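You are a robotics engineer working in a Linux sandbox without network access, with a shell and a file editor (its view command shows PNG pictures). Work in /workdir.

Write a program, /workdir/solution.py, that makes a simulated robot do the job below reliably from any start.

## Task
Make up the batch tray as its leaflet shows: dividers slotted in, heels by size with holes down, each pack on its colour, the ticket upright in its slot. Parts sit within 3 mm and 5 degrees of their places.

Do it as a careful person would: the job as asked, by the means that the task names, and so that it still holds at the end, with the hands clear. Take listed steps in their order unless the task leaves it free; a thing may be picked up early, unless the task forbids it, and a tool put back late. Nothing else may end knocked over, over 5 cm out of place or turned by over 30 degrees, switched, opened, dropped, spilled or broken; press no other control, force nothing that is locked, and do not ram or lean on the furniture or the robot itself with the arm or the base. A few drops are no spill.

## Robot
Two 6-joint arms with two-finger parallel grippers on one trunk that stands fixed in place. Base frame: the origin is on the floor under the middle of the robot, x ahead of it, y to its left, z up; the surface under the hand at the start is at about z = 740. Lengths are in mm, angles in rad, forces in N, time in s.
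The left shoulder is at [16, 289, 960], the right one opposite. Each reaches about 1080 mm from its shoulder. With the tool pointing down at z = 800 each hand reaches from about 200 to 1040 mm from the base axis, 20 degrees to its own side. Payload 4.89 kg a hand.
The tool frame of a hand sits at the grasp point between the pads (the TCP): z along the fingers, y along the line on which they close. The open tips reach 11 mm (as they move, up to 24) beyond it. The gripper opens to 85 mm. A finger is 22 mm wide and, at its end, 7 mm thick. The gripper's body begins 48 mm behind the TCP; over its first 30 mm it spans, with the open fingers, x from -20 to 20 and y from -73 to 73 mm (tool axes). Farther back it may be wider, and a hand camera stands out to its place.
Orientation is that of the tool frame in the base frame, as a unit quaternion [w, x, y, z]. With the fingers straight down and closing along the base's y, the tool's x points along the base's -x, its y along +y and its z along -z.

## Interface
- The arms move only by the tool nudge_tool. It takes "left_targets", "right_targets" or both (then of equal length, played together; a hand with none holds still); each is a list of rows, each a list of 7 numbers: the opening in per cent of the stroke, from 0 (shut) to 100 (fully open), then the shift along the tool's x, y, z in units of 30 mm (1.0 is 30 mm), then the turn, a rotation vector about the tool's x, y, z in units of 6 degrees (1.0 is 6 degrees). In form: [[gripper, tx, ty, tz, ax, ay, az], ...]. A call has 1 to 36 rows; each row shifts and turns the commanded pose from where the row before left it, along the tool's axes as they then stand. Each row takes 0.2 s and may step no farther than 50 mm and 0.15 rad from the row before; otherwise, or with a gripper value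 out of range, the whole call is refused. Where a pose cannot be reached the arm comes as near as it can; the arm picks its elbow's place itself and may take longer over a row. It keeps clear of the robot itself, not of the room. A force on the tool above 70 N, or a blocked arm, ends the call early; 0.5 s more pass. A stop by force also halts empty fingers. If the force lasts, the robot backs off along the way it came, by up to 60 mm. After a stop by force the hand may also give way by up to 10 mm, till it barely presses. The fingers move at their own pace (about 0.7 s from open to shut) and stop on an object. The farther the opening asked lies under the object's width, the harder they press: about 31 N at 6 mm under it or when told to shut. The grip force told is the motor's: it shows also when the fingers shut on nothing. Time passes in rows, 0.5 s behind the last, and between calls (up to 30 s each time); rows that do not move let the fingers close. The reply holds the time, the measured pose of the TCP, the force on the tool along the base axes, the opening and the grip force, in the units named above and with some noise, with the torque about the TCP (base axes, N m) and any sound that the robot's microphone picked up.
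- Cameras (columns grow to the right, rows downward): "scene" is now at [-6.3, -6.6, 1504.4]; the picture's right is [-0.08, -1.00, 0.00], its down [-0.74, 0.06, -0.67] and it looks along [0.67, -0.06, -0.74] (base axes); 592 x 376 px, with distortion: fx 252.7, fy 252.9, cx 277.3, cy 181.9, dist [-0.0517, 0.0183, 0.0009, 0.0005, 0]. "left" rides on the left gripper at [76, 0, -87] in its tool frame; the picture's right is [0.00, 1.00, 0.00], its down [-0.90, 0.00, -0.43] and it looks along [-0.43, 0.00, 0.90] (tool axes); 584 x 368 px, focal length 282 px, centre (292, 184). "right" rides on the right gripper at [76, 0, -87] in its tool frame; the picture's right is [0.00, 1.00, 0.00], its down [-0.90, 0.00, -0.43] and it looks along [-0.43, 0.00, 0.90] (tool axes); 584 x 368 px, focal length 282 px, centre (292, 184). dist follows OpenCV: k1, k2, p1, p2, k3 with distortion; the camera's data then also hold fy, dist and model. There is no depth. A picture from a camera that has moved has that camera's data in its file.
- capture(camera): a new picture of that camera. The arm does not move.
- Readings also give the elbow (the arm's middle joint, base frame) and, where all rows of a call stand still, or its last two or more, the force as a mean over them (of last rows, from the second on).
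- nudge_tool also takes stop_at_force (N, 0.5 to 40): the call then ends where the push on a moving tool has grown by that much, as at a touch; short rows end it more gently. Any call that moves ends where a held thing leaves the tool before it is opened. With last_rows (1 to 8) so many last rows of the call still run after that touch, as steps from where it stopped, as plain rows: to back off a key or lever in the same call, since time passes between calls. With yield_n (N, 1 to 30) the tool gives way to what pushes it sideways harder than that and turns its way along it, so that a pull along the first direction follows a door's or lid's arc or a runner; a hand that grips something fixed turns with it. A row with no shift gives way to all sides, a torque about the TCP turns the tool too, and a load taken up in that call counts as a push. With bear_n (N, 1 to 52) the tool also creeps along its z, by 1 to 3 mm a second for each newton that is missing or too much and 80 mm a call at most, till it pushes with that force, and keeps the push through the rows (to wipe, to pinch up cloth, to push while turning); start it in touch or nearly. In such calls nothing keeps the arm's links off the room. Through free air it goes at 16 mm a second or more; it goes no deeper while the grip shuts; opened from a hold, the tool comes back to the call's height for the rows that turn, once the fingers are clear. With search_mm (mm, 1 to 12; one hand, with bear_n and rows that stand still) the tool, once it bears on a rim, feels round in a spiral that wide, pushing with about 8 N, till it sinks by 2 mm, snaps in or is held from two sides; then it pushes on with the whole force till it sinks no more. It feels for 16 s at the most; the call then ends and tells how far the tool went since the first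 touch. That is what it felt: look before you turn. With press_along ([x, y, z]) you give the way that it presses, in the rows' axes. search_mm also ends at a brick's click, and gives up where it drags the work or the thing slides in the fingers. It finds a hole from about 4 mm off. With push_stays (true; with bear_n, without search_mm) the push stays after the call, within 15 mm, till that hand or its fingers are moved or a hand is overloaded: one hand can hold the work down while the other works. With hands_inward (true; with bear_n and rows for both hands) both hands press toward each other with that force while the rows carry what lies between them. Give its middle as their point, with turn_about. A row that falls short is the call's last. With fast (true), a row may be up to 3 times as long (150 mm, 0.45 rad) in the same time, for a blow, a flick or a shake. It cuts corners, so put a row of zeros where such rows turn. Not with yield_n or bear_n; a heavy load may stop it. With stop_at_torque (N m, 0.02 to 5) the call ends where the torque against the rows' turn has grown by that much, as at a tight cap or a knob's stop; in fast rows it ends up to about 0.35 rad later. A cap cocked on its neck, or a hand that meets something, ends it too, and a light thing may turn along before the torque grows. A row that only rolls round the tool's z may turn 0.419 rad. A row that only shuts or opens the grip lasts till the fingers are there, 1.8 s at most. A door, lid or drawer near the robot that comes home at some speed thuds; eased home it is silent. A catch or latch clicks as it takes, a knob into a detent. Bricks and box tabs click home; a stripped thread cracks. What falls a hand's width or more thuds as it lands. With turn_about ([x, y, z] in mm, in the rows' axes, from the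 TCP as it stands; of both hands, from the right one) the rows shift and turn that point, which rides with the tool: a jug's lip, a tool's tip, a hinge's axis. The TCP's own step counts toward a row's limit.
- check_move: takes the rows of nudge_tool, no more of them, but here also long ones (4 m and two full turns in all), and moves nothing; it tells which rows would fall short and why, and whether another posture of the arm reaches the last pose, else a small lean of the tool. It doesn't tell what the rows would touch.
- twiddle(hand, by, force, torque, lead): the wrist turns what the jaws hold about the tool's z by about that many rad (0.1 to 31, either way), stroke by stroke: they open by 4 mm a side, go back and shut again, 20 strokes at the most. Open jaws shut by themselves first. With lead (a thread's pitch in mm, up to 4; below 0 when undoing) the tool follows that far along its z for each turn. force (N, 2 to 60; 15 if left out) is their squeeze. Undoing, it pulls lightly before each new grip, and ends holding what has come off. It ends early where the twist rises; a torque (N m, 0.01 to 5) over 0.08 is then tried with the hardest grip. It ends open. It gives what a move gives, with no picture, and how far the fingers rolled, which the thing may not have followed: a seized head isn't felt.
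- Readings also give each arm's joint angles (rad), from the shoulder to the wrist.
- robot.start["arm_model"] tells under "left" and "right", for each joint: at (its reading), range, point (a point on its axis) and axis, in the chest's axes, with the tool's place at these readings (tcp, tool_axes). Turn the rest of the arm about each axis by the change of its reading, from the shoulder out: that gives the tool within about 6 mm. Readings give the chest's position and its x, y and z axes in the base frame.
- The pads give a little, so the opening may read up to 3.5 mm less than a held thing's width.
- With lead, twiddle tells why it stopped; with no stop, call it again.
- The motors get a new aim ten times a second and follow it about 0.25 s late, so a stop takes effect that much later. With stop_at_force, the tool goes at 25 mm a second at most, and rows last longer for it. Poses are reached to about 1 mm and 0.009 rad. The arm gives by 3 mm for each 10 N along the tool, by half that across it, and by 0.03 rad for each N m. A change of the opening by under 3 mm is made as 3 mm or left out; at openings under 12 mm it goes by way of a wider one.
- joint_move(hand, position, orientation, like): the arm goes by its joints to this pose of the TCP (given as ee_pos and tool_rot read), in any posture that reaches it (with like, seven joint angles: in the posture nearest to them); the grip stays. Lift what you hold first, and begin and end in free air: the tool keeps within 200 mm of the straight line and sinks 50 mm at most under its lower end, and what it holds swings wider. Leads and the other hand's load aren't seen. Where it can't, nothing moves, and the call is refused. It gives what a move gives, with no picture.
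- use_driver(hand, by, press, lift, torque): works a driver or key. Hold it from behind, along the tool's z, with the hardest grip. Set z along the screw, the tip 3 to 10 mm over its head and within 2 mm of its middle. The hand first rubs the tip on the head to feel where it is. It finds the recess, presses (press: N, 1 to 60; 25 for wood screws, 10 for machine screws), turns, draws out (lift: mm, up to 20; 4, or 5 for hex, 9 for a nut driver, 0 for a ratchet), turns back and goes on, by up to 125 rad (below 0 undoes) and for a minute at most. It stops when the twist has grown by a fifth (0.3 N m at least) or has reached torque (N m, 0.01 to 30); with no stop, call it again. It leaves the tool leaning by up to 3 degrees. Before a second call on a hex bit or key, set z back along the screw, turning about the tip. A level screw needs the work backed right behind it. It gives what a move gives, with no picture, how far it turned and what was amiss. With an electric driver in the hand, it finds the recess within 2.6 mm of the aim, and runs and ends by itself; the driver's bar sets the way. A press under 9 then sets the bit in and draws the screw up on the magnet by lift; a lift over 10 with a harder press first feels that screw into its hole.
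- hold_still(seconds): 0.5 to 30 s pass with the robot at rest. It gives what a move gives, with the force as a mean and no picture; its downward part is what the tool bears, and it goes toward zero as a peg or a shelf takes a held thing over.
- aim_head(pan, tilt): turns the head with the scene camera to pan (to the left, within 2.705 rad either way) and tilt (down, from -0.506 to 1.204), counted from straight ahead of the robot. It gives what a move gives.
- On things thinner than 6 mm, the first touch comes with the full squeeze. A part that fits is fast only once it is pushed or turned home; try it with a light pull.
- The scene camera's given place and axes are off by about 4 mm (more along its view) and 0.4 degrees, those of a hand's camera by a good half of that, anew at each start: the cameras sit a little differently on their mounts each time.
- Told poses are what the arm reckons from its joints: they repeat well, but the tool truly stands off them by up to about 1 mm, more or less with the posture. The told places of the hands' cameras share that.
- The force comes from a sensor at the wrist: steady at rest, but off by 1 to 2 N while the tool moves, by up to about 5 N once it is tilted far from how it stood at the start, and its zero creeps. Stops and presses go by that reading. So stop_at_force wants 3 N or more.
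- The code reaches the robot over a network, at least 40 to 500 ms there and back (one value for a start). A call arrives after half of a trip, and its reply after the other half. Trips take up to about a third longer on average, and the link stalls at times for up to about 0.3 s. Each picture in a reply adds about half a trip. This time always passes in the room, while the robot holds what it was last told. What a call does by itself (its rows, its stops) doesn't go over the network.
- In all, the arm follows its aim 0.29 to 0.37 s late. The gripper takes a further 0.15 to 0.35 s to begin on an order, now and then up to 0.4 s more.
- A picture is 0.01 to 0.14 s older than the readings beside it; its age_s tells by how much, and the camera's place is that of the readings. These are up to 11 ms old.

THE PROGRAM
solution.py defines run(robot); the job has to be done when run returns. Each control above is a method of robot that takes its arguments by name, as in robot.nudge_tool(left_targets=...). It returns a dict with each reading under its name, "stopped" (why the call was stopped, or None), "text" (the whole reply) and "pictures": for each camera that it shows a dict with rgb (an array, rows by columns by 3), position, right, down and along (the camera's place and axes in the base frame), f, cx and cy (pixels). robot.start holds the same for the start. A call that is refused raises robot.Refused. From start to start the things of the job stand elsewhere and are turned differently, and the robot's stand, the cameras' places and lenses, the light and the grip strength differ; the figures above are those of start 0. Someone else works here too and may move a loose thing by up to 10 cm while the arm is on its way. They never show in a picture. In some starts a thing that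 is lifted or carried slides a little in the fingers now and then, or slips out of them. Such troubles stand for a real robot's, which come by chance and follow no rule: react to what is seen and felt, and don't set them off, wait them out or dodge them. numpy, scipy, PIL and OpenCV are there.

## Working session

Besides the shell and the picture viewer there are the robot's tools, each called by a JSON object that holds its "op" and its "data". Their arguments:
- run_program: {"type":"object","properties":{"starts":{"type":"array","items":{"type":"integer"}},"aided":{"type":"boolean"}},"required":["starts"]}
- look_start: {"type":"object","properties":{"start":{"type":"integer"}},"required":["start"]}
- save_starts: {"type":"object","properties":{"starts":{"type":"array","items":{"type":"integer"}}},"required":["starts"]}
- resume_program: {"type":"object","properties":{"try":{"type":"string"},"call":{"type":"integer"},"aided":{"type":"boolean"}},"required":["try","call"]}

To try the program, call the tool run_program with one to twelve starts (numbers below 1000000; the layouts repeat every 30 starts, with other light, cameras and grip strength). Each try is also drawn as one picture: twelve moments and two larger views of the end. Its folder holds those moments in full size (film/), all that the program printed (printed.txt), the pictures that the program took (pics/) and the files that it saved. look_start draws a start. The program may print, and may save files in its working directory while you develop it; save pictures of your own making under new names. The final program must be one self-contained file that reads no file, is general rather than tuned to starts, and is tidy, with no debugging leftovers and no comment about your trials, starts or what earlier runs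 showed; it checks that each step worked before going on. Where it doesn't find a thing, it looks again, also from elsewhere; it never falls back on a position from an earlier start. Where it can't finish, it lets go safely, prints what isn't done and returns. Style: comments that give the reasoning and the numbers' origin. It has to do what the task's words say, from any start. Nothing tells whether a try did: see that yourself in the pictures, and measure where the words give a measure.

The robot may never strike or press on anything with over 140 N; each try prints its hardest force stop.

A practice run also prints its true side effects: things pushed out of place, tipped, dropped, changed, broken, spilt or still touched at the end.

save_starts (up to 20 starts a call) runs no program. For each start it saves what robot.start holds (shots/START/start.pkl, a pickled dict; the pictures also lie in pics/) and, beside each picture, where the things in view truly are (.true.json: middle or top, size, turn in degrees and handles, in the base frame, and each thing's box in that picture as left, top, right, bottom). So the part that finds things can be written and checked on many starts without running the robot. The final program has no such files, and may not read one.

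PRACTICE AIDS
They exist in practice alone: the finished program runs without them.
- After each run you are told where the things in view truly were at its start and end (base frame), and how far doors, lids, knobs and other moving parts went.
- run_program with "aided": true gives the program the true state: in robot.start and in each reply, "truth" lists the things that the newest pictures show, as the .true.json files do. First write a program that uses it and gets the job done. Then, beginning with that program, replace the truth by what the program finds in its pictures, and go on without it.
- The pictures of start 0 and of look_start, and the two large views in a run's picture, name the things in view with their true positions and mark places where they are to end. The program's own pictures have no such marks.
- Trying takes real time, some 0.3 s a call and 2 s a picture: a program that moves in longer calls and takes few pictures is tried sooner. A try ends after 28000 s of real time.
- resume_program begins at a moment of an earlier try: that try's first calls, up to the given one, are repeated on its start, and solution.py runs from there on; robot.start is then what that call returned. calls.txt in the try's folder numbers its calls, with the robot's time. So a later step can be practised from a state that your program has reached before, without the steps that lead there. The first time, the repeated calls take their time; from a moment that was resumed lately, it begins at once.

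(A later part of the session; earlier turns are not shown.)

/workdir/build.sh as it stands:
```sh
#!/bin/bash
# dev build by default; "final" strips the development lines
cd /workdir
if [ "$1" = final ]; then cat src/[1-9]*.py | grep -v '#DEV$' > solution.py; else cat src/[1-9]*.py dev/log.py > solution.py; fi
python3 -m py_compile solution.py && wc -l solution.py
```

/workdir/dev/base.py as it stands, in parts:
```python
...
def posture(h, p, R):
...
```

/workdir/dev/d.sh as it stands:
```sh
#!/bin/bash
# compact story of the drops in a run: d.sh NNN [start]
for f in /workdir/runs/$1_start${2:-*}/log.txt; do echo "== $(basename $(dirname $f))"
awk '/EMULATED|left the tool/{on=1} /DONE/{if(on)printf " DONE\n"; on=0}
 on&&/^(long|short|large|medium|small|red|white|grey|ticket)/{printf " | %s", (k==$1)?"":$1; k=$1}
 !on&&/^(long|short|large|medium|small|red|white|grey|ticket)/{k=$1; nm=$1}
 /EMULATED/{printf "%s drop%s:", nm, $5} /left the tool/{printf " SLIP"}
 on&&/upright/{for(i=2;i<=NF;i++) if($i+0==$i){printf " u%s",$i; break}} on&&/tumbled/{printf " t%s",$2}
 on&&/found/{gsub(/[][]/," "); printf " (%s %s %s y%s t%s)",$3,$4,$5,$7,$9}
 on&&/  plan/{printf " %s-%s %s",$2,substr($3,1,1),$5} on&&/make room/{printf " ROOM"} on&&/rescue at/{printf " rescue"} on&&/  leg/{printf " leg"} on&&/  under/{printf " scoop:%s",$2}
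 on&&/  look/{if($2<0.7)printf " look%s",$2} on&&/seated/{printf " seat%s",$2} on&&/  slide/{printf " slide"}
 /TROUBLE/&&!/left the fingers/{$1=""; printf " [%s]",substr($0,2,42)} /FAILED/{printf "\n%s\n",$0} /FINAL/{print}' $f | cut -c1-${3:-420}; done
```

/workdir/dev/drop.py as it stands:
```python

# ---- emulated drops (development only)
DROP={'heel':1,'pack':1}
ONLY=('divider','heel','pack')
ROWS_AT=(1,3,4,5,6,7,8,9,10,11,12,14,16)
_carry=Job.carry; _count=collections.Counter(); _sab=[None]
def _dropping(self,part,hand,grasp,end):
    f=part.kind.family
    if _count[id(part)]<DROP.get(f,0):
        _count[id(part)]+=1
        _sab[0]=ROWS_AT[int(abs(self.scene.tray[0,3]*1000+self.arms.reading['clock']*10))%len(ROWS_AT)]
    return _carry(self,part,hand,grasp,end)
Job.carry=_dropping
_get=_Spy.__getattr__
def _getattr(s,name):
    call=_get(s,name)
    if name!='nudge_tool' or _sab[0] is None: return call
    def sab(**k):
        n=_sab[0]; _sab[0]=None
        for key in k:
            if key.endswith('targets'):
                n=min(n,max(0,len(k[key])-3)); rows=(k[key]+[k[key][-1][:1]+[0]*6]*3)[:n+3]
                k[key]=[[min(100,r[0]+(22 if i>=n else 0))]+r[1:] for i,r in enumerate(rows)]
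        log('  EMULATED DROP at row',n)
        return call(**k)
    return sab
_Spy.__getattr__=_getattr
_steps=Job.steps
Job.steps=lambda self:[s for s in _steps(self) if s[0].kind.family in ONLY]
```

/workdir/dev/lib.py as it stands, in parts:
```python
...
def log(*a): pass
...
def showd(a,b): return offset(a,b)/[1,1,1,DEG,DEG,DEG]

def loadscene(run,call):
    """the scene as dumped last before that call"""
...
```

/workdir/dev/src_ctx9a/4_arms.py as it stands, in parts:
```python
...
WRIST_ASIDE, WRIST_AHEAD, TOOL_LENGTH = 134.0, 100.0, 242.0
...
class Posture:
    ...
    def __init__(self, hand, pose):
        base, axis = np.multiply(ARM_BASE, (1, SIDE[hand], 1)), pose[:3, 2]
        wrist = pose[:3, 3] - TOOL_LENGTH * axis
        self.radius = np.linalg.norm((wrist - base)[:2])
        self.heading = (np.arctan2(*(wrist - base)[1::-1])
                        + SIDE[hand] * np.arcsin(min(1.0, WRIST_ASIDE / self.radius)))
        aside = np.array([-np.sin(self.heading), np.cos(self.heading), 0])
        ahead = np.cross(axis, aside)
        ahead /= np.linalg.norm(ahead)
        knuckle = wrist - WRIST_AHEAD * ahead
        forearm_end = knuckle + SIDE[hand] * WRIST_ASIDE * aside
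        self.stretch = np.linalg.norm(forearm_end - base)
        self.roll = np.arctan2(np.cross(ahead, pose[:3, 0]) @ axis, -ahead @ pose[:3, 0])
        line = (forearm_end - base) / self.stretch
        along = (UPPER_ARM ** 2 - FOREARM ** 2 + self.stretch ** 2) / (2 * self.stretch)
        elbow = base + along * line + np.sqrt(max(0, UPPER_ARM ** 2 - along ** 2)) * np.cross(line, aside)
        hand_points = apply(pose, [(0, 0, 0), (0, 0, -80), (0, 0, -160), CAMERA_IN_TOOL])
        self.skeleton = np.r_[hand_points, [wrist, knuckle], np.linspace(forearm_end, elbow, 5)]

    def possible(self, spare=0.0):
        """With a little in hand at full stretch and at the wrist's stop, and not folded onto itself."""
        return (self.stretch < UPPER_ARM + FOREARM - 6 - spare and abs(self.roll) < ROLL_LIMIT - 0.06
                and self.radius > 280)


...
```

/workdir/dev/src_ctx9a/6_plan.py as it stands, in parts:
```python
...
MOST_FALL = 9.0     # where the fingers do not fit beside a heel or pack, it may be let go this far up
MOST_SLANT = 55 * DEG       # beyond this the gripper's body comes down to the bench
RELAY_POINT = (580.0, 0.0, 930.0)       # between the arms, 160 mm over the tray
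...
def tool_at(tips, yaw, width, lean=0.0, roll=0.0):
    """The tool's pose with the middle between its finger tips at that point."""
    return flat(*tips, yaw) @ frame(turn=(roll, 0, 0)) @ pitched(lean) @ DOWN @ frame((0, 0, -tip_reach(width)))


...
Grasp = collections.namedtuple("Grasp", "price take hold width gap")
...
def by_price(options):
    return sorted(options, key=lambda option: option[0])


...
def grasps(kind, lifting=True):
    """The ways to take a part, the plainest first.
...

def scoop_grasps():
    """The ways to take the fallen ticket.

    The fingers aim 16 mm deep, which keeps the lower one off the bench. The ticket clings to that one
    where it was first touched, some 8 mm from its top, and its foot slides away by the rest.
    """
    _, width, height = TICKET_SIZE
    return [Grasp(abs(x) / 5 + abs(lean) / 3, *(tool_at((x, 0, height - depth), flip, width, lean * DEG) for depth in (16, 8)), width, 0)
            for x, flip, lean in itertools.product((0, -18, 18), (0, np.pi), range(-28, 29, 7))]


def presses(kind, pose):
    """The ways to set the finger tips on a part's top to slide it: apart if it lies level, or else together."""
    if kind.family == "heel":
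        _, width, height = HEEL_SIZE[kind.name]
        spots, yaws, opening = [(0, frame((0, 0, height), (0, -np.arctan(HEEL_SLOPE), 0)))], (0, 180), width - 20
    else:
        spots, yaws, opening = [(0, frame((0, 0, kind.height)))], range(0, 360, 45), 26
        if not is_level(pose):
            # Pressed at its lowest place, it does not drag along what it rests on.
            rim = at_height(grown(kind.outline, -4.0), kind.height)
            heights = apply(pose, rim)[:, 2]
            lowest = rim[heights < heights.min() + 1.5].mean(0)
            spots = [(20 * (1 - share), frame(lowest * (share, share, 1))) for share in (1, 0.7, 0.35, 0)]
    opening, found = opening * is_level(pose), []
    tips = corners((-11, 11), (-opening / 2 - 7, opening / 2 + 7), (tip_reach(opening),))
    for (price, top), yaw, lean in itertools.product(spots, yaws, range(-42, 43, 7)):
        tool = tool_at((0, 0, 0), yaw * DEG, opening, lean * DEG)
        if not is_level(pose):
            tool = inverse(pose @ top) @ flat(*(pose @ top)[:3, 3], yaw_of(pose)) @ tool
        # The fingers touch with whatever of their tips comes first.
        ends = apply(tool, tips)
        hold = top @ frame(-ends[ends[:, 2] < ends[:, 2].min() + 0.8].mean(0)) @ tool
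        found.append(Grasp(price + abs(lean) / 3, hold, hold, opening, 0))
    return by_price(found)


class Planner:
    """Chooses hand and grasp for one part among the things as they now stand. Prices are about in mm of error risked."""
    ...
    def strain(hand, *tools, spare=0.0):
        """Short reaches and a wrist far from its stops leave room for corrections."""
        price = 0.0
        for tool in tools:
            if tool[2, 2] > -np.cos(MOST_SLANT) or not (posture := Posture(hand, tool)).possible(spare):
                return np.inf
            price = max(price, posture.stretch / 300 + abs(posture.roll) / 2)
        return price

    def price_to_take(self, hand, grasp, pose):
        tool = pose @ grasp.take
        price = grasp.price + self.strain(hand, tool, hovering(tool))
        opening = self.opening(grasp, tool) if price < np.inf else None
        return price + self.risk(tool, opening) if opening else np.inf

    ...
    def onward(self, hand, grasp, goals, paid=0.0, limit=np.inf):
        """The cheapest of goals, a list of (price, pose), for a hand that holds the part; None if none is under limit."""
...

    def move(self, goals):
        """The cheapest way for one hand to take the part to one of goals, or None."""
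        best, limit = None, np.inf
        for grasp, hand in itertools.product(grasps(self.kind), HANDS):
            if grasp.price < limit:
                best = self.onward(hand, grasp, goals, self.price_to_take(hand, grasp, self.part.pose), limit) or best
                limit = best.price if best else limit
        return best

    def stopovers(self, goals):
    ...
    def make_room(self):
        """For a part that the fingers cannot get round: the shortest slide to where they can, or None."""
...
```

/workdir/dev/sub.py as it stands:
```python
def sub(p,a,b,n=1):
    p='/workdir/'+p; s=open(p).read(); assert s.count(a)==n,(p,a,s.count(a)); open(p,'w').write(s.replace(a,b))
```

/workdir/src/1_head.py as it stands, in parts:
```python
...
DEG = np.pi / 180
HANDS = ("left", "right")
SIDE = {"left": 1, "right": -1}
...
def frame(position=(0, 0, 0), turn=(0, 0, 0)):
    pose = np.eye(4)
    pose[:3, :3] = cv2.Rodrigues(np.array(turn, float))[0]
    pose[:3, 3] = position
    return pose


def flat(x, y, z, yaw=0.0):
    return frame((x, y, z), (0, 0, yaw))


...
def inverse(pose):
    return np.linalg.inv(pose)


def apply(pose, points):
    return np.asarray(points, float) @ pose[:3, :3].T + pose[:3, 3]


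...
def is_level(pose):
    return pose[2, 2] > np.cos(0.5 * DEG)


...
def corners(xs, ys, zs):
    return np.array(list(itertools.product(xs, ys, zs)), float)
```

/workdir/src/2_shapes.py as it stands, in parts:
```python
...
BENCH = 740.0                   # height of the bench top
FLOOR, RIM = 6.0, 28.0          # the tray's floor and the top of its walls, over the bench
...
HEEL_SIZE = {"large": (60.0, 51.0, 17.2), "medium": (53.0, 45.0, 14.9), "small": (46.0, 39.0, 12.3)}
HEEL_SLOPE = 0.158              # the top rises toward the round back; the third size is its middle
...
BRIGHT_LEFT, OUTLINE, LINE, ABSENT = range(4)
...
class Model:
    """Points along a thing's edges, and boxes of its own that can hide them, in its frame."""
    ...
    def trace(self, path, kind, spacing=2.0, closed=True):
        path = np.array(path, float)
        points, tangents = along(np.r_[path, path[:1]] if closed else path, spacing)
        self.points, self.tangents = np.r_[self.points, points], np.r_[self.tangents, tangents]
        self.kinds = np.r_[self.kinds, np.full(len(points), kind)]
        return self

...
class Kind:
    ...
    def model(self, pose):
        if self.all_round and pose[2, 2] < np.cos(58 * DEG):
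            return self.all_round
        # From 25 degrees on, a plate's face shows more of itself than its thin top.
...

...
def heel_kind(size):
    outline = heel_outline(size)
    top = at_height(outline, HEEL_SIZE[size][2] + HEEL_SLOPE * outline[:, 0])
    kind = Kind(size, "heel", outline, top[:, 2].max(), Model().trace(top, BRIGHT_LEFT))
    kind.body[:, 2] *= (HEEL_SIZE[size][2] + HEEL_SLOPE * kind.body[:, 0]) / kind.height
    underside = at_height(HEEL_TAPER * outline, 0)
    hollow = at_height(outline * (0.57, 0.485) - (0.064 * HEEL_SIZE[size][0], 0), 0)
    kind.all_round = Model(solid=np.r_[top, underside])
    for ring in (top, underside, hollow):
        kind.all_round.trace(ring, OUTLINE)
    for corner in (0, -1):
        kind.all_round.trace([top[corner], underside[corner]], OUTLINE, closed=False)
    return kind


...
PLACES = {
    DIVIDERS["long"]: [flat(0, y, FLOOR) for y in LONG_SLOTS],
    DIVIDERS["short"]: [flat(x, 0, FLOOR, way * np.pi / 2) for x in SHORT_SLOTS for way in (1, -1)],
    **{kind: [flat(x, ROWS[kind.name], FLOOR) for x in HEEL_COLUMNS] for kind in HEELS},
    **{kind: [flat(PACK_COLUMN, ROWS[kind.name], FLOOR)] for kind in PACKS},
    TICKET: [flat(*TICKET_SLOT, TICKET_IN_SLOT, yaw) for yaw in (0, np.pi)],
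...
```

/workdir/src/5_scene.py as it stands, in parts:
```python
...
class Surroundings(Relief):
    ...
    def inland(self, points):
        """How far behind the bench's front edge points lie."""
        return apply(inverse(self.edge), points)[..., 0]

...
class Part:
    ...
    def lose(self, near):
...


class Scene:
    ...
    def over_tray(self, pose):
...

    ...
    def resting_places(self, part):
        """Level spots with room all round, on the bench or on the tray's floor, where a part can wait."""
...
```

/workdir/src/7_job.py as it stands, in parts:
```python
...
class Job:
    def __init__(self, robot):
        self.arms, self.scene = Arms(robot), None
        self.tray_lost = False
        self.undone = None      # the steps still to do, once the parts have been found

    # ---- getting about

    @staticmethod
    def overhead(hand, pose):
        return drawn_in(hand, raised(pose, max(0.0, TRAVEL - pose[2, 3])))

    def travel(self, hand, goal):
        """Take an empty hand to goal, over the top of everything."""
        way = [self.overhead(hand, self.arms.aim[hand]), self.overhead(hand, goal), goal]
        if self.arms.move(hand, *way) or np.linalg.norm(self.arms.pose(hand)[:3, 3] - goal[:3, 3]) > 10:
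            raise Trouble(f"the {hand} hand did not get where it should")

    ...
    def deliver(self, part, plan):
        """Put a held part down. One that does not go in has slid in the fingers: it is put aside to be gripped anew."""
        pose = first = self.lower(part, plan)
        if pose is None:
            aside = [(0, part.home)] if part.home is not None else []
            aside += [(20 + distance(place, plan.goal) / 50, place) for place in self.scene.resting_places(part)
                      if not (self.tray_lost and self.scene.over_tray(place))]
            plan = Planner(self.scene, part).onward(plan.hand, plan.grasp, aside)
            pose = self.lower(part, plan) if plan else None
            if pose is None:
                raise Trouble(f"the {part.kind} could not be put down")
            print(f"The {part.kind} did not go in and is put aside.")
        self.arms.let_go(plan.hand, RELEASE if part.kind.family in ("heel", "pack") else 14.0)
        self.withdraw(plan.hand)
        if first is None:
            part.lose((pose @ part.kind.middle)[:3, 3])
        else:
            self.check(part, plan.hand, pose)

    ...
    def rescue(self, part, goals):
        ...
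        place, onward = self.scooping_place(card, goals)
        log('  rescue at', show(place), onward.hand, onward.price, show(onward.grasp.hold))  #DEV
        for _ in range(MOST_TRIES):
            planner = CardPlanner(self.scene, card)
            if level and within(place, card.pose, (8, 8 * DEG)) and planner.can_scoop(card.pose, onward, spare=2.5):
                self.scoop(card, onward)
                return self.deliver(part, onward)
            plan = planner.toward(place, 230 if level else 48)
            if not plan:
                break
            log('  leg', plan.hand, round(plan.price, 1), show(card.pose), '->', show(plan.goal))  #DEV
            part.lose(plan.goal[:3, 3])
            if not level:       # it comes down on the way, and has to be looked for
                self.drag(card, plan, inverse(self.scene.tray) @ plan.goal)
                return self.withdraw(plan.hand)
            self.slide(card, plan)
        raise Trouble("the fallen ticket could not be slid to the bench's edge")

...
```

View /workdir/v/a.png

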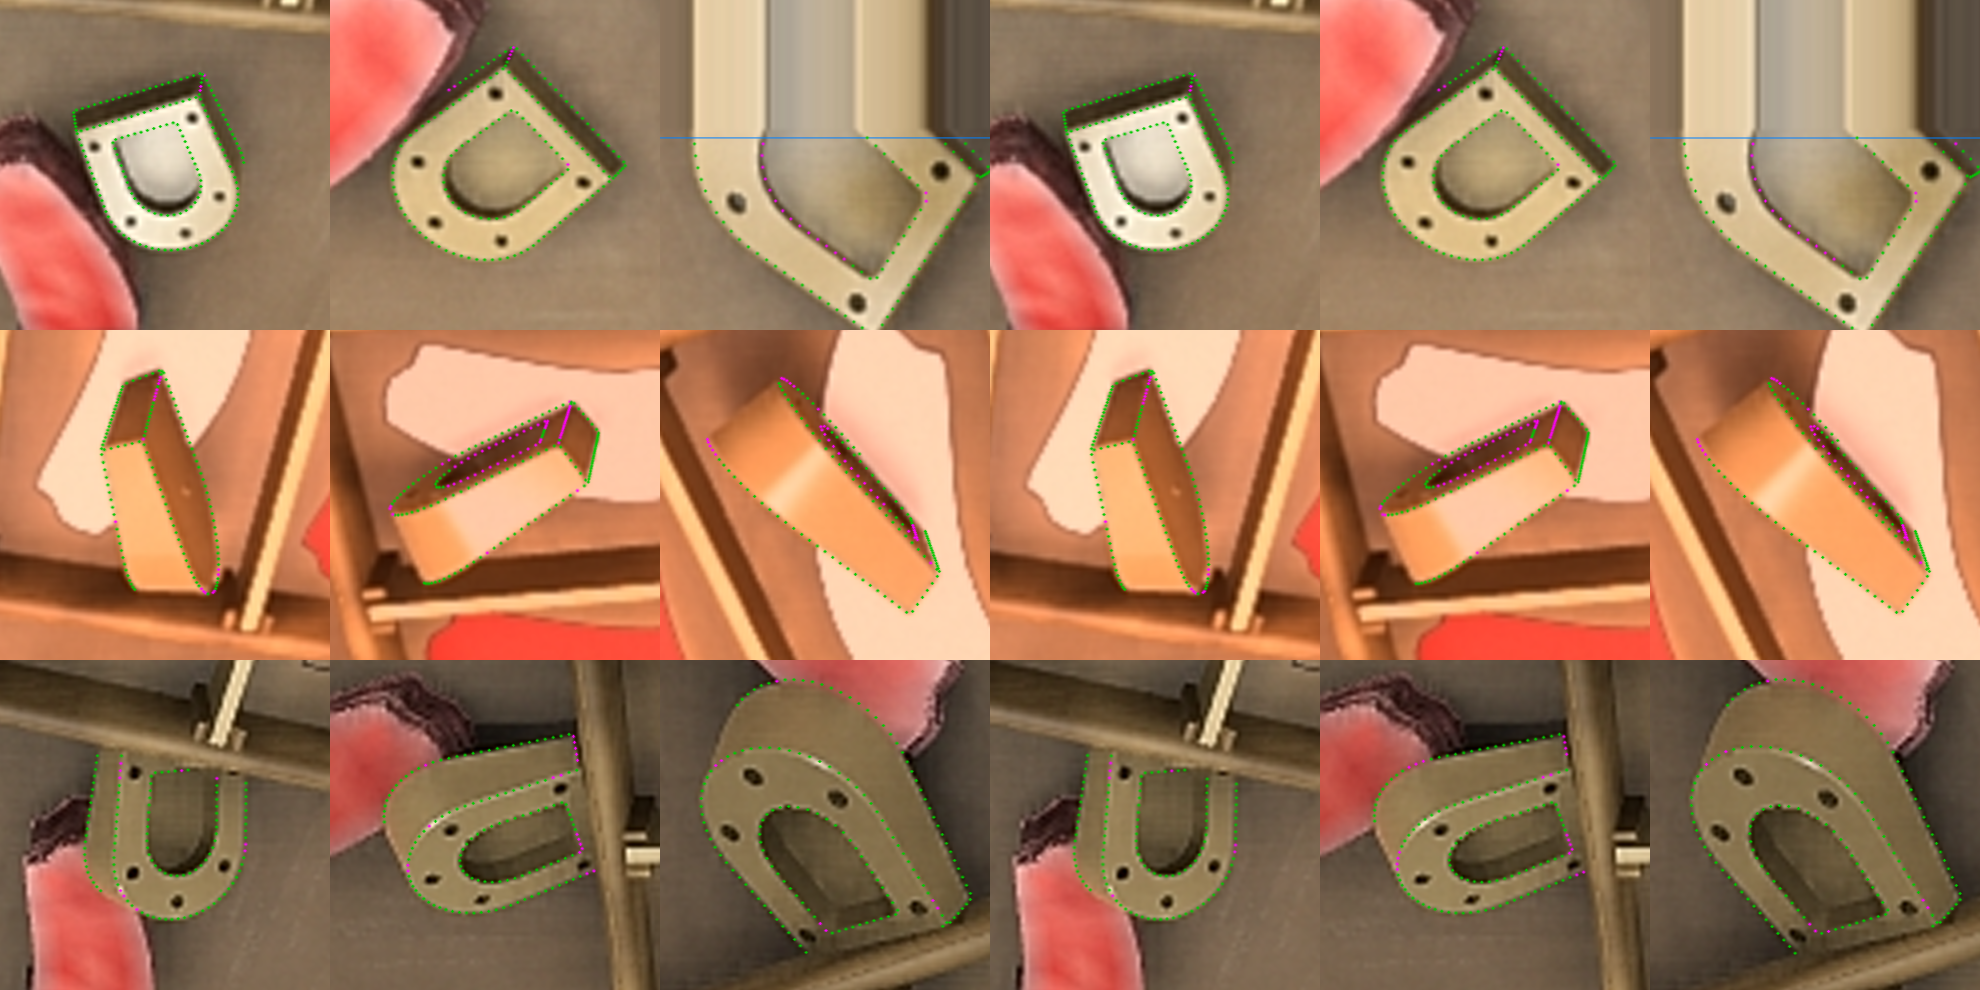

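```bash
cd /workdir && python3 - <<'E'
exec(open('dev/sub.py').read())
sub('src/2_shapes.py','''    for ring in (top, underside, hollow):
        kind.all_round.trace(ring, OUTLINE)
''','')
sub('src/2_shapes.py','Model(solid=np.r_[top, underside])','Model(solid=np.r_[top, underside]).trace(top, OUTLINE).trace(underside, OUTLINE).trace(hollow, OUTLINE, 4)')
sub('src/4_arms.py','''        knuckle = wrist - WRIST_AHEAD * ahead
        forearm_end = knuckle + SIDE[hand] * WRIST_ASIDE * aside
        self.stretch = np.linalg.norm(forearm_end - base)
''','''        self.knuckle = wrist - WRIST_AHEAD * ahead
        self.stretch = np.linalg.norm(self.knuckle + SIDE[hand] * WRIST_ASIDE * aside - base)
''')
s=open('src/4_arms.py').read(); i=s.index('        line = (forearm_end - base)'); j=s.index('\n    def possible')
open('src/4_arms.py','w').write(s[:i]+s[j:])
sub('src/6_plan.py','MOST_SLANT = 55 * DEG ','MOST_SLANT = 58 * DEG ')
sub('src/6_plan.py','''    @staticmethod
    def strain(hand, *tools, spare=0.0):''','''    def strain(self, hand, *tools, spare=0.0):''')
sub('src/6_plan.py','''                return np.inf
            price = max(price''','''                return np.inf
            # The wrist's housing stands out by some 70 mm, and has to stay over the tray.
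            if posture.knuckle[2] < BENCH + RIM + 77 and self.scene.surroundings.inland(posture.knuckle) > -70:
                return np.inf
            price = max(price''')
sub('src/6_plan.py','''def scoop_grasps():''','''def heel_top(kind):
    return frame((0, 0, HEEL_SIZE[kind.name][2]), (0, -np.arctan(HEEL_SLOPE), 0))


def holes_up(kind):
    """The pose of a heel that rests on its top, against the ground under it."""
    return frame(turn=(np.pi, 0, 0)) @ inverse(heel_top(kind))


def tipped(kind, grasp, angle):
    """A heel tipped up over the edge of its underside, so that the hand in that grasp stands more upright."""
    axis = np.cross((0, 0, 1), grasp.hold[:3, 2]) + 1e-9
    turn = frame(turn=angle * axis / np.linalg.norm(axis))
    edge = kind.body[apply(turn, kind.body)[:, 2].argmin()]
    return frame(edge) @ turn @ frame(-edge)


@functools.cache
def all_round_grasps(kind):
    """The ways to take a heel that has turned over: across it, along it or by its faces."""
    length, width, height = HEEL_SIZE[kind.name]
    found = []
    for (price, yaw, span), flip, lean, shallow in itertools.product(
            ((0, 0, width - 1), (8, 90, length - 1)), (0, 180), np.arange(-110, 111, 5) * DEG, (0, 5)):
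        # Leaning fingers go on past the middle, so that the pads lie over it.
        tips = (-8 * np.sin(lean), 0, 1.5 + shallow + 11 * abs(np.sin(lean)))
        found.append((price + shallow + 10 * abs(lean), flat(0, 0, 0, (yaw + flip) * DEG) @ tool_at(tips, 0, span, lean), span))
    for yaw, roll in itertools.product(np.arange(0, 360, 15) * DEG, (1, -1)):
        # The pads meet the wedge where it is thickest under them.
        reach = apply(flat(0, 0, 0, yaw), corners((-11, 11), (-6 * roll, -width / 2 * roll), (0,)))
        span = height + HEEL_SLOPE * reach[:, 0].max()
        found.append((6, flat(0, 0, 0, yaw) @ tool_at((0, -6 * roll, span / 2), 0, span, roll=roll * np.pi / 2), span))
    return by_price(Grasp(price, *2 * [inverse(holes_up(kind)) @ tool], span, 3.0) for price, tool, span in found)


def scoop_grasps():''')
sub('src/6_plan.py','''        _, width, height = HEEL_SIZE[kind.name]
        spots, yaws, opening = [(0, frame((0, 0, height), (0, -np.arctan(HEEL_SLOPE), 0)))], (0, 180), width - 20
''','''        spots, yaws, opening = [(0, heel_top(kind))], (0, 180), HEEL_SIZE[kind.name][1] - 20
''')
sub('src/6_plan.py','''    def move(self, goals):
        """The cheapest way for one hand to take the part to one of goals, or None."""
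        best, limit = None, np.inf
        for grasp, hand in itertools.product(grasps(self.kind), HANDS):
            if grasp.price < limit:
                best = self.onward(hand, grasp, goals, self.price_to_take(hand, grasp, self.part.pose), limit) or best
                limit = best.price if best else limit
        return best
''','''    def cheapest(self, choices, goals_for):
        """The cheapest plan with one of those grasps and one of the goals that go with it, or None."""
        best, limit = None, np.inf
        for grasp, hand in itertools.product(choices, HANDS):
            if grasp.price < limit and (paid := self.price_to_take(hand, grasp, self.part.pose)) < limit:
                best = self.onward(hand, grasp, goals_for(grasp), paid, limit) or best
                limit = best.price if best else limit
        return best

    def move(self, goals):
        """The cheapest way for one hand to take the part to one of goals, or None."""
        return self.cheapest(grasps(self.kind), lambda grasp: goals)

    def righting(self):
        """For a heel that has turned over: a move that stands it on an edge, from where it settles on its underside.

        It would balance at 72 degrees. From holes up, the hand has to lean by 55 degrees one way and then
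        the other; where there is no room for that, the heel is first laid in the open as it is.
        """
        kind, places, choices = self.kind, self.scene.resting_places(self.part), all_round_grasps(self.kind)
        leaning = [grasp for grasp in choices
                   if grasp.hold[2, 2] < np.cos(62 * DEG) and (holes_up(kind) @ grasp.hold)[2, 2] < -np.cos(MOST_SLANT)]
        in_the_open = [(20 + min(self.price_to_take(hand, grasp, pose) for grasp in leaning for hand in HANDS), pose)
                       for pose in (place @ holes_up(kind) for place in places)]

        def goals_for(grasp):
            stances = [(price, tipped(kind, grasp, angle * DEG)) for price, angle in ((0, 45), (4, 54), (10, 61))]
            return in_the_open + [(price, place @ stance) for price, stance in stances for place in places]

        return self.cheapest(choices, goals_for)
''')
sub('src/7_job.py','''        if first is None:
            part.lose(''','''        if first is None or not is_level(pose):
            part.lose(''')
sub('src/7_job.py','''        if not plan:
            slide = slide or (None if kind.faces else planner.make_room())
            if slide:
                log('  make room', showd(part.pose, slide.goal))  #DEV
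                return self.slide(part, slide)
            part.lose(''','''        if not plan and not kind.faces and kind.model(part.pose) is kind.upright and (slide := slide or planner.make_room()):
            log('  make room', showd(part.pose, slide.goal))  #DEV
            return self.slide(part, slide)
        if not plan and kind.all_round:
            plan = planner.righting()
        if not plan:
            part.lose(''')
E
./build.sh; cat > t36.py <<'E'
exec(open('dev/lib.py').read())
for r,k,c in (('035*144',177,[816.85,-179.97,744.26,154.72,-80.94,12.28]),('035*145',220,[746.85,-210.77,767.23,-74.77,44.39,-54.5]),('035*146',157,[735.26,-87.29,758.23,113.34,-97.92,1.21])):
    run=glob.glob('runs/'+r)[0]; sc,part,m=loadscene(run,k); kind=part.kind
    part.pose=frame(c[:3],np.radians(c[3:]))@inverse(kind.middle)
    for i in range(3):
        t=time.time(); P=Planner(sc,part); print(r,'move',P.move([(0,sc.tray@PLACES[kind][0])]) is not None,end=' '); p=P.righting()
        if not p: print('none'); break
        print(p.hand,round(p.price,1),round(p.grasp.width),'take',(part.pose@p.grasp.take)[:3,2],'put',(p.goal@p.grasp.hold)[:3,2],p.goal[:3,3],'tilt',np.degrees(np.arccos(p.goal[2,2])).round(),'%.0fs'%(time.time()-t))
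        part.pose=p.goal
        if p.goal[2,2]>0: break
E
python3 t36.py
```

```text
2314 solution.py
035*144 move False right 44.7 52 take [-0.01 -0.01 -1.  ] put [ 0.  0. -1.] [ 730.61 -223.01  754.72] tilt 171.0 1s
035*144 move False right 24.1 44 take [-0.13  0.81 -0.57] put [ 0.81  0.13 -0.57] [694.77  82.88 769.18] tilt 61.0 1s
035*145 move False right 9.9 16 take [ 0.28 -0.2  -0.94] put [ 0.6   0.42 -0.68] [ 689.61 -492.37  756.72] tilt 45.0 2s
035*146 move False right 19.4 44 take [-0.28  0.77 -0.57] put [ 0.79  0.02 -0.62] [ 637.63 -294.58  761.44] tilt 54.0 1s
```

```bash
cd /workdir && python3 - <<'E'
exec(open('dev/sub.py').read())
sub('src/6_plan.py','''        kind, places, choices = self.kind, self.scene.resting_places(self.part), all_round_grasps(self.kind)
''','''        kind, choices = self.kind, all_round_grasps(self.kind)
        places = [place for place in self.scene.resting_places(self.part) if not self.scene.over_tray(place)]
''')
E
python3 t36.py; cat dev/resume.py; ls runs/035*14[456]/s*.pkl | tr '\n' ' '
```

```text
035*144 move False right 44.7 52 take [-0.01 -0.01 -1.  ] put [ 0.  0. -1.] [ 730.61 -223.01  754.72] tilt 171.0 1s
035*144 move False right 26.4 44 take [-0.13  0.81 -0.57] put [ 0.81  0.13 -0.57] [ 744.45 -223.11  763.18] tilt 61.0 1s
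035*145 move False right 9.9 16 take [ 0.28 -0.2  -0.94] put [ 0.6   0.42 -0.68] [ 689.61 -492.37  756.72] tilt 45.0 1s
035*146 move False right 19.4 44 take [-0.28  0.77 -0.57] put [ 0.79  0.02 -0.62] [ 637.63 -294.58  761.44] tilt 54.0 1s
# usage: resume.py run:dumpcall ... (then resume at call dumpcall-1)
import sys,os,pickle,base64,zlib,glob,subprocess
os.chdir('/workdir'); subprocess.run(['./build.sh'],stdout=subprocess.DEVNULL); D={}
for a in sys.argv[1:]:
    r,c=a.split(':'); c=int(c)
    t=[float(l.split()[1]) for l in open(f'runs/{r}/calls.txt') if l.split()[0]==str(c-1)][0]
    D[t]=pickle.load(open(f'runs/{r}/s{c:03d}.pkl','rb'))
open('solution.py','a').write(f'''
import base64,zlib
_D=_pickle.loads(zlib.decompress(base64.b64decode({base64.b64encode(zlib.compress(pickle.dumps(D)))!r})))
def _work(self):
    d=_D[min(_D,key=lambda t:abs(t-self.arms.reading['clock']))]
    self.scene=s=Scene(d['tray']); s.rack,s.stand=d['rack'],d['stand']; self.arms.mount=d['mount']
    s.surroundings=u=Surroundings.__new__(Surroundings); u.cell=4; u.heights,u.edge=d['sur']
    u.brink=u.inland(level_grid(u.ORIGIN + (u.EXTENT - 4) / 2, (u.EXTENT - 4) / 2, 4, BENCH))<-20
    for p,(pose,near,home) in zip(s.parts,d['parts']): p.pose,p.near,p.home=pose,near,home
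    part=s.parts[d['index']]; log('EMULATED resume',part.kind)
    twins=[p for p in s.parts if p.kind is part.kind and p is not part]
    def free(): return [pl for pl in PLACES[part.kind] if not any(p.pose is not None and distance(p.pose,s.tray@pl)<8 for p in twins)]
    places=free(); share=len(PLACES[part.kind])//(1+len(twins))
    self.undone=[(part,places[:share])]+([(twins[0],places[share:])] if places[share:] else [])
    self.bring(*self.undone[0])
Job.work=_work
''')
runs/035_start144/s023.pkl runs/035_start144/s040.pkl runs/035_start144/s057.pkl runs/035_start144/s074.pkl runs/035_start144/s091.pkl runs/035_start144/s099.pkl runs/035_start144/s105.pkl runs/035_start144/s119.pkl runs/035_start144/s129.pkl runs/035_start144/s137.pkl runs/035_start144/s143.pkl runs/035_start144/s157.pkl runs/035_start144/s168.pkl runs/035_start144/s175.pkl runs/035_start144/s181.pkl runs/035_start144/s183.pkl runs/035_start145/s023.pkl runs/035_start145/s040.pkl runs/035_start145/s057.pkl runs/035_start145/s074.pkl runs/035_start145/s092.pkl runs/035_start145/s100.pkl runs/035_start145/s106.pkl runs/035_start145/s120.pkl runs/035_start145/s128.pkl runs/035_start145/s134.pkl runs/035_start145/s142.pkl runs/035_start145/s148.pkl runs/035_start145/s162.pkl runs/035_start145/s173.pkl runs/035_start145/s180.pkl runs/035_start145/s186.pkl runs/035_start145/s200.pkl runs/035_start145/s210.pkl runs/035_start145/s218.pkl runs/035_start146/s023.pkl runs/035_start146/s040.pkl runs/035_start146/s057.pkl runs/035_start146/s074.pkl runs/035_start146/s091.pkl runs/035_start146/s099.pkl runs/035_start146/s105.pkl runs/035_start146/s119.pkl runs/035_start146/s127.pkl runs/035_start146/s133.pkl runs/035_start146/s147.pkl runs/035_start146/s155.pkl 
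```

```bash
cd /workdir && python3 dev/resume.py 035_start144:175 035_start145:218 035_start146:155
```

```text
(no output)
```

{"op": "resume_program", "data": {"try": "035_start144", "call": 174, "aided": true}}

```text
start 144: the program ran to its end; ended at 492 s after 48 calls; force stops 0; side effects: none; picture: runs/036_start144/film.png
truly, at the start (base frame, mm): wooden batch tray middle [760.0, 48.0, 754.0], turned 100.0 degrees; small bare heel middle [725.0, -421.0, 748.0], turned 123.0 degrees; small bare heel middle [843.0, 404.0, 748.0], turned -24.0 degrees; banded pack of grey covers middle [684.0, -273.0, 751.0], turned 122.0 degrees; medium bare heel middle [740.0, 560.0, 749.0], turned 59.0 degrees; medium bare heel middle [808.0, -427.0, 749.0], turned 157.0 degrees; banded pack of white covers middle [939.0, -273.0, 751.0], turned -130.0 degrees; large bare heel middle [940.0, -399.0, 751.0], turned -59.0 degrees; large bare heel middle [766.0, 462.0, 751.0], turned 7.0 degrees; banded pack of red covers middle [801.0, -243.0, 751.0], turned -74.0 degrees; long divider middle [805.0, 350.0, 757.0], turned 0.0 degrees; short divider middle [805.0, 290.0, 757.0], turned 0.0 degrees; long divider middle [805.0, 320.0, 757.0], turned 0.0 degrees; short divider middle [805.0, 260.0, 757.0], turned 0.0 degrees; yellow batch ticket middle [989.0, 202.0, 775.0], turned -90.0 degrees; divider rack middle [805.0, 305.0, 747.0], turned -90.0 degrees
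truly, at the end (base frame, mm): wooden batch tray middle [758.0, 48.0, 754.0], turned 99.0 degrees; small bare heel middle [725.0, -421.0, 748.0], turned 123.0 degrees; small bare heel middle [843.0, 404.0, 748.0], turned -24.0 degrees; banded pack of grey covers middle [684.0, -273.0, 751.0], turned 122.0 degrees; medium bare heel middle [740.0, 560.0, 749.0], turned 59.0 degrees; medium bare heel middle [784.0, -68.0, 756.0], turned 100.0 degrees; banded pack of white covers middle [990.0, -307.0, 751.0], turned -131.0 degrees; large bare heel middle [707.0, -80.0, 757.0], turned 99.0 degrees; large bare heel middle [694.0, 0.0, 757.0], turned 98.0 degrees; banded pack of red covers middle [801.0, -243.0, 751.0], turned -74.0 degrees; long divider middle [726.0, 43.0, 757.0], turned 99.0 degrees; short divider middle [778.0, -28.0, 757.0], turned 9.0 degrees; long divider middle [804.0, 56.0, 757.0], turned 99.0 degrees; short divider middle [764.0, 53.0, 757.0], turned 9.0 degrees; yellow batch ticket middle [989.0, 202.0, 775.0], turned -90.0 degrees; star nut middle [663.0, -650.0, 749.0], turned -90.0 degrees
The tray is made up, and every part was seen in its place.
```

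{"op": "resume_program", "data": {"try": "035_start145", "call": 217, "aided": true}}

```text
start 145: the program ran to its end; ended at 539 s after 38 calls; force stops 0; side effects: none; picture: runs/037_start145/film.png
truly, at the start (base frame, mm): wooden batch tray middle [737.0, -94.0, 754.0], turned -85.0 degrees; small bare heel middle [612.0, -527.0, 748.0], turned 122.0 degrees; small bare heel middle [984.0, 236.0, 748.0], turned -15.0 degrees; banded pack of grey covers middle [634.0, -359.0, 751.0], turned -103.0 degrees; medium bare heel middle [633.0, 286.0, 749.0], turned 100.0 degrees; medium bare heel middle [735.0, -529.0, 749.0], turned -49.0 degrees; banded pack of white covers middle [899.0, -384.0, 751.0], turned -169.0 degrees; large bare heel middle [836.0, -552.0, 751.0], turned 43.0 degrees; large bare heel middle [756.0, 315.0, 751.0], turned -80.0 degrees; banded pack of red covers middle [752.0, -401.0, 751.0], turned -109.0 degrees; long divider middle [775.0, 204.0, 757.0], turned 1.0 degrees; short divider middle [776.0, 144.0, 757.0], turned 1.0 degrees; long divider middle [775.0, 174.0, 757.0], turned 1.0 degrees; short divider middle [776.0, 114.0, 757.0], turned 1.0 degrees; yellow batch ticket middle [921.0, -83.0, 775.0], turned -96.0 degrees; divider rack middle [776.0, 159.0, 747.0], turned -89.0 degrees
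truly, at the end (base frame, mm): wooden batch tray middle [734.0, -91.0, 754.0], turned -85.0 degrees; small bare heel middle [612.0, -527.0, 748.0], turned 122.0 degrees; small bare heel middle [984.0, 236.0, 748.0], turned -15.0 degrees; banded pack of grey covers middle [634.0, -359.0, 751.0], turned -103.0 degrees; medium bare heel middle [718.0, 28.0, 756.0], turned -85.0 degrees; medium bare heel middle [724.0, -55.0, 756.0], turned -83.0 degrees; banded pack of white covers middle [899.0, -385.0, 751.0], turned -167.0 degrees; large bare heel middle [802.0, -48.0, 757.0], turned -86.0 degrees; large bare heel middle [796.0, 33.0, 757.0], turned -85.0 degrees; banded pack of red covers middle [752.0, -401.0, 751.0], turned -109.0 degrees; long divider middle [767.0, -88.0, 757.0], turned -85.0 degrees; short divider middle [721.0, -13.0, 757.0], turned 5.0 degrees; long divider middle [689.0, -95.0, 757.0], turned -85.0 degrees; short divider middle [728.0, -95.0, 757.0], turned 5.0 degrees; yellow batch ticket middle [921.0, -83.0, 775.0], turned -96.0 degrees
The tray is made up, and every part was seen in its place.
```

{"op": "resume_program", "data": {"try": "035_start146", "call": 154, "aided": true}}

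```text
start 146: the program ran to its end; ended at 443 s after 48 calls; force stops 0; side effects: none; picture: runs/038_start146/film.png
truly, at the start (base frame, mm): wooden batch tray middle [689.0, 106.0, 754.0], turned 91.0 degrees; small bare heel middle [559.0, -377.0, 748.0], turned -145.0 degrees; small bare heel middle [865.0, 482.0, 748.0], turned 157.0 degrees; banded pack of grey covers middle [582.0, -247.0, 751.0], turned -109.0 degrees; medium bare heel middle [570.0, 346.0, 749.0], turned 41.0 degrees; medium bare heel middle [741.0, -337.0, 749.0], turned 174.0 degrees; banded pack of white covers middle [897.0, -176.0, 751.0], turned -106.0 degrees; large bare heel middle [828.0, -331.0, 751.0], turned -112.0 degrees; large bare heel middle [694.0, 517.0, 751.0], turned 92.0 degrees; banded pack of red covers middle [726.0, -167.0, 751.0], turned -88.0 degrees; long divider middle [780.0, 415.0, 757.0], turned 6.0 degrees; short divider middle [786.0, 356.0, 757.0], turned 6.0 degrees; long divider middle [783.0, 385.0, 757.0], turned 6.0 degrees; short divider middle [789.0, 326.0, 757.0], turned 6.0 degrees; yellow batch ticket middle [894.0, 218.0, 775.0], turned -81.0 degrees; divider rack middle [785.0, 371.0, 747.0], turned -84.0 degrees
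truly, at the end (base frame, mm): wooden batch tray middle [689.0, 107.0, 754.0], turned 91.0 degrees; small bare heel middle [559.0, -377.0, 748.0], turned -145.0 degrees; small bare heel middle [865.0, 482.0, 748.0], turned 157.0 degrees; banded pack of grey covers middle [582.0, -247.0, 751.0], turned -109.0 degrees; medium bare heel middle [570.0, 346.0, 749.0], turned 41.0 degrees; medium bare heel middle [700.0, -13.0, 756.0], turned 90.0 degrees; banded pack of white covers middle [897.0, -176.0, 751.0], turned -106.0 degrees; large bare heel middle [621.0, -14.0, 757.0], turned 91.0 degrees; large bare heel middle [619.0, 67.0, 757.0], turned 91.0 degrees; banded pack of red covers middle [726.0, -167.0, 751.0], turned -88.0 degrees; long divider middle [658.0, 106.0, 757.0], turned 91.0 degrees; short divider middle [698.0, 29.0, 757.0], turned 1.0 degrees; long divider middle [735.0, 107.0, 757.0], turned 91.0 degrees; short divider middle [696.0, 110.0, 757.0], turned 1.0 degrees; yellow batch ticket middle [894.0, 218.0, 775.0], turned -81.0 degrees; star nut middle [563.0, -600.0, 749.0], turned -90.0 degrees
The tray is made up, and every part was seen in its place.
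```

```bash
cd /workdir && for n in 036 037 038; do dev/d.sh $n; done
```

```text
== 036_start144
 drop: u0.47 t0.6 u0.94 u0.89 (-0.7 -0.4 0.5 y-0.1 t0) | medium Plan-r 11.4 |  slide DONE
== 037_start145
 drop: u0.27 t0.67 u0.99 u1.0 (0.4 -0.3 0.5 y-0.4 t0) | medium Plan-r 14.4 DONE
== 038_start146
 drop: u0.41 t0.56 u0.99 u0.99 (-0.1 0.2 0.5 y0.6 t0) | medium Plan-r 10.4 |  slide DONE
```

{"op": "resume_program", "data": {"try": "035_start144", "call": 175, "aided": true}}

```text
start 144: the program ran to its end; ended at 553 s after 57 calls; force stops 0; side effects: none; picture: runs/039_start144/film.png
truly, at the start (base frame, mm): wooden batch tray middle [760.0, 48.0, 754.0], turned 100.0 degrees; small bare heel middle [725.0, -421.0, 748.0], turned 123.0 degrees; small bare heel middle [843.0, 404.0, 748.0], turned -24.0 degrees; banded pack of grey covers middle [684.0, -273.0, 751.0], turned 122.0 degrees; medium bare heel middle [740.0, 560.0, 749.0], turned 59.0 degrees; medium bare heel middle [808.0, -427.0, 749.0], turned 157.0 degrees; banded pack of white covers middle [939.0, -273.0, 751.0], turned -130.0 degrees; large bare heel middle [940.0, -399.0, 751.0], turned -59.0 degrees; large bare heel middle [766.0, 462.0, 751.0], turned 7.0 degrees; banded pack of red covers middle [801.0, -243.0, 751.0], turned -74.0 degrees; long divider middle [805.0, 350.0, 757.0], turned 0.0 degrees; short divider middle [805.0, 290.0, 757.0], turned 0.0 degrees; long divider middle [805.0, 320.0, 757.0], turned 0.0 degrees; short divider middle [805.0, 260.0, 757.0], turned 0.0 degrees; yellow batch ticket middle [989.0, 202.0, 775.0], turned -90.0 degrees; divider rack middle [805.0, 305.0, 747.0], turned -90.0 degrees
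truly, at the end (base frame, mm): wooden batch tray middle [758.0, 48.0, 754.0], turned 99.0 degrees; small bare heel middle [725.0, -421.0, 748.0], turned 123.0 degrees; small bare heel middle [843.0, 404.0, 748.0], turned -24.0 degrees; banded pack of grey covers middle [684.0, -273.0, 751.0], turned 122.0 degrees; medium bare heel middle [740.0, 560.0, 749.0], turned 59.0 degrees; medium bare heel middle [784.0, -67.0, 756.0], turned 102.0 degrees; banded pack of white covers middle [990.0, -307.0, 751.0], turned -131.0 degrees; large bare heel middle [707.0, -80.0, 757.0], turned 99.0 degrees; large bare heel middle [694.0, 0.0, 757.0], turned 98.0 degrees; banded pack of red covers middle [800.0, -243.0, 751.0], turned -74.0 degrees; long divider middle [726.0, 43.0, 757.0], turned 99.0 degrees; short divider middle [778.0, -28.0, 757.0], turned 9.0 degrees; long divider middle [804.0, 56.0, 757.0], turned 99.0 degrees; short divider middle [764.0, 53.0, 757.0], turned 9.0 degrees; yellow batch ticket middle [989.0, 202.0, 775.0], turned -90.0 degrees; star nut middle [663.0, -650.0, 749.0], turned -90.0 degrees
The tray is made up, and every part was seen in its place.
```

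```bash
cd /workdir && dev/d.sh 039; sed -n 173,178p runs/035_start144/calls.txt | cut -c1-150
```

```text
== 039_start144
 drop: u0.4 t0.89 (-0.1 -1.3 -0.7 y0.1 t171) | medium Plan-r 44.7 u0.29 t0.92 (0.8 -0.5 -0.2 y-0.4 t171) |  Plan-r 33.1 u0.86 (-1. 0.4 0.5 y0.8 t0) |  Plan-r 11.1 DONE
173 379.6 s nudge_tool
174 381.1 s nudge_tool
175 384.8 s nudge_tool
176 386.6 s nudge_tool
177 386.7 s capture
178 390.2 s nudge_tool
```

```bash
cd /workdir && ./build.sh && cat dev/drop.py >> solution.py
```

```text
2315 solution.py
```

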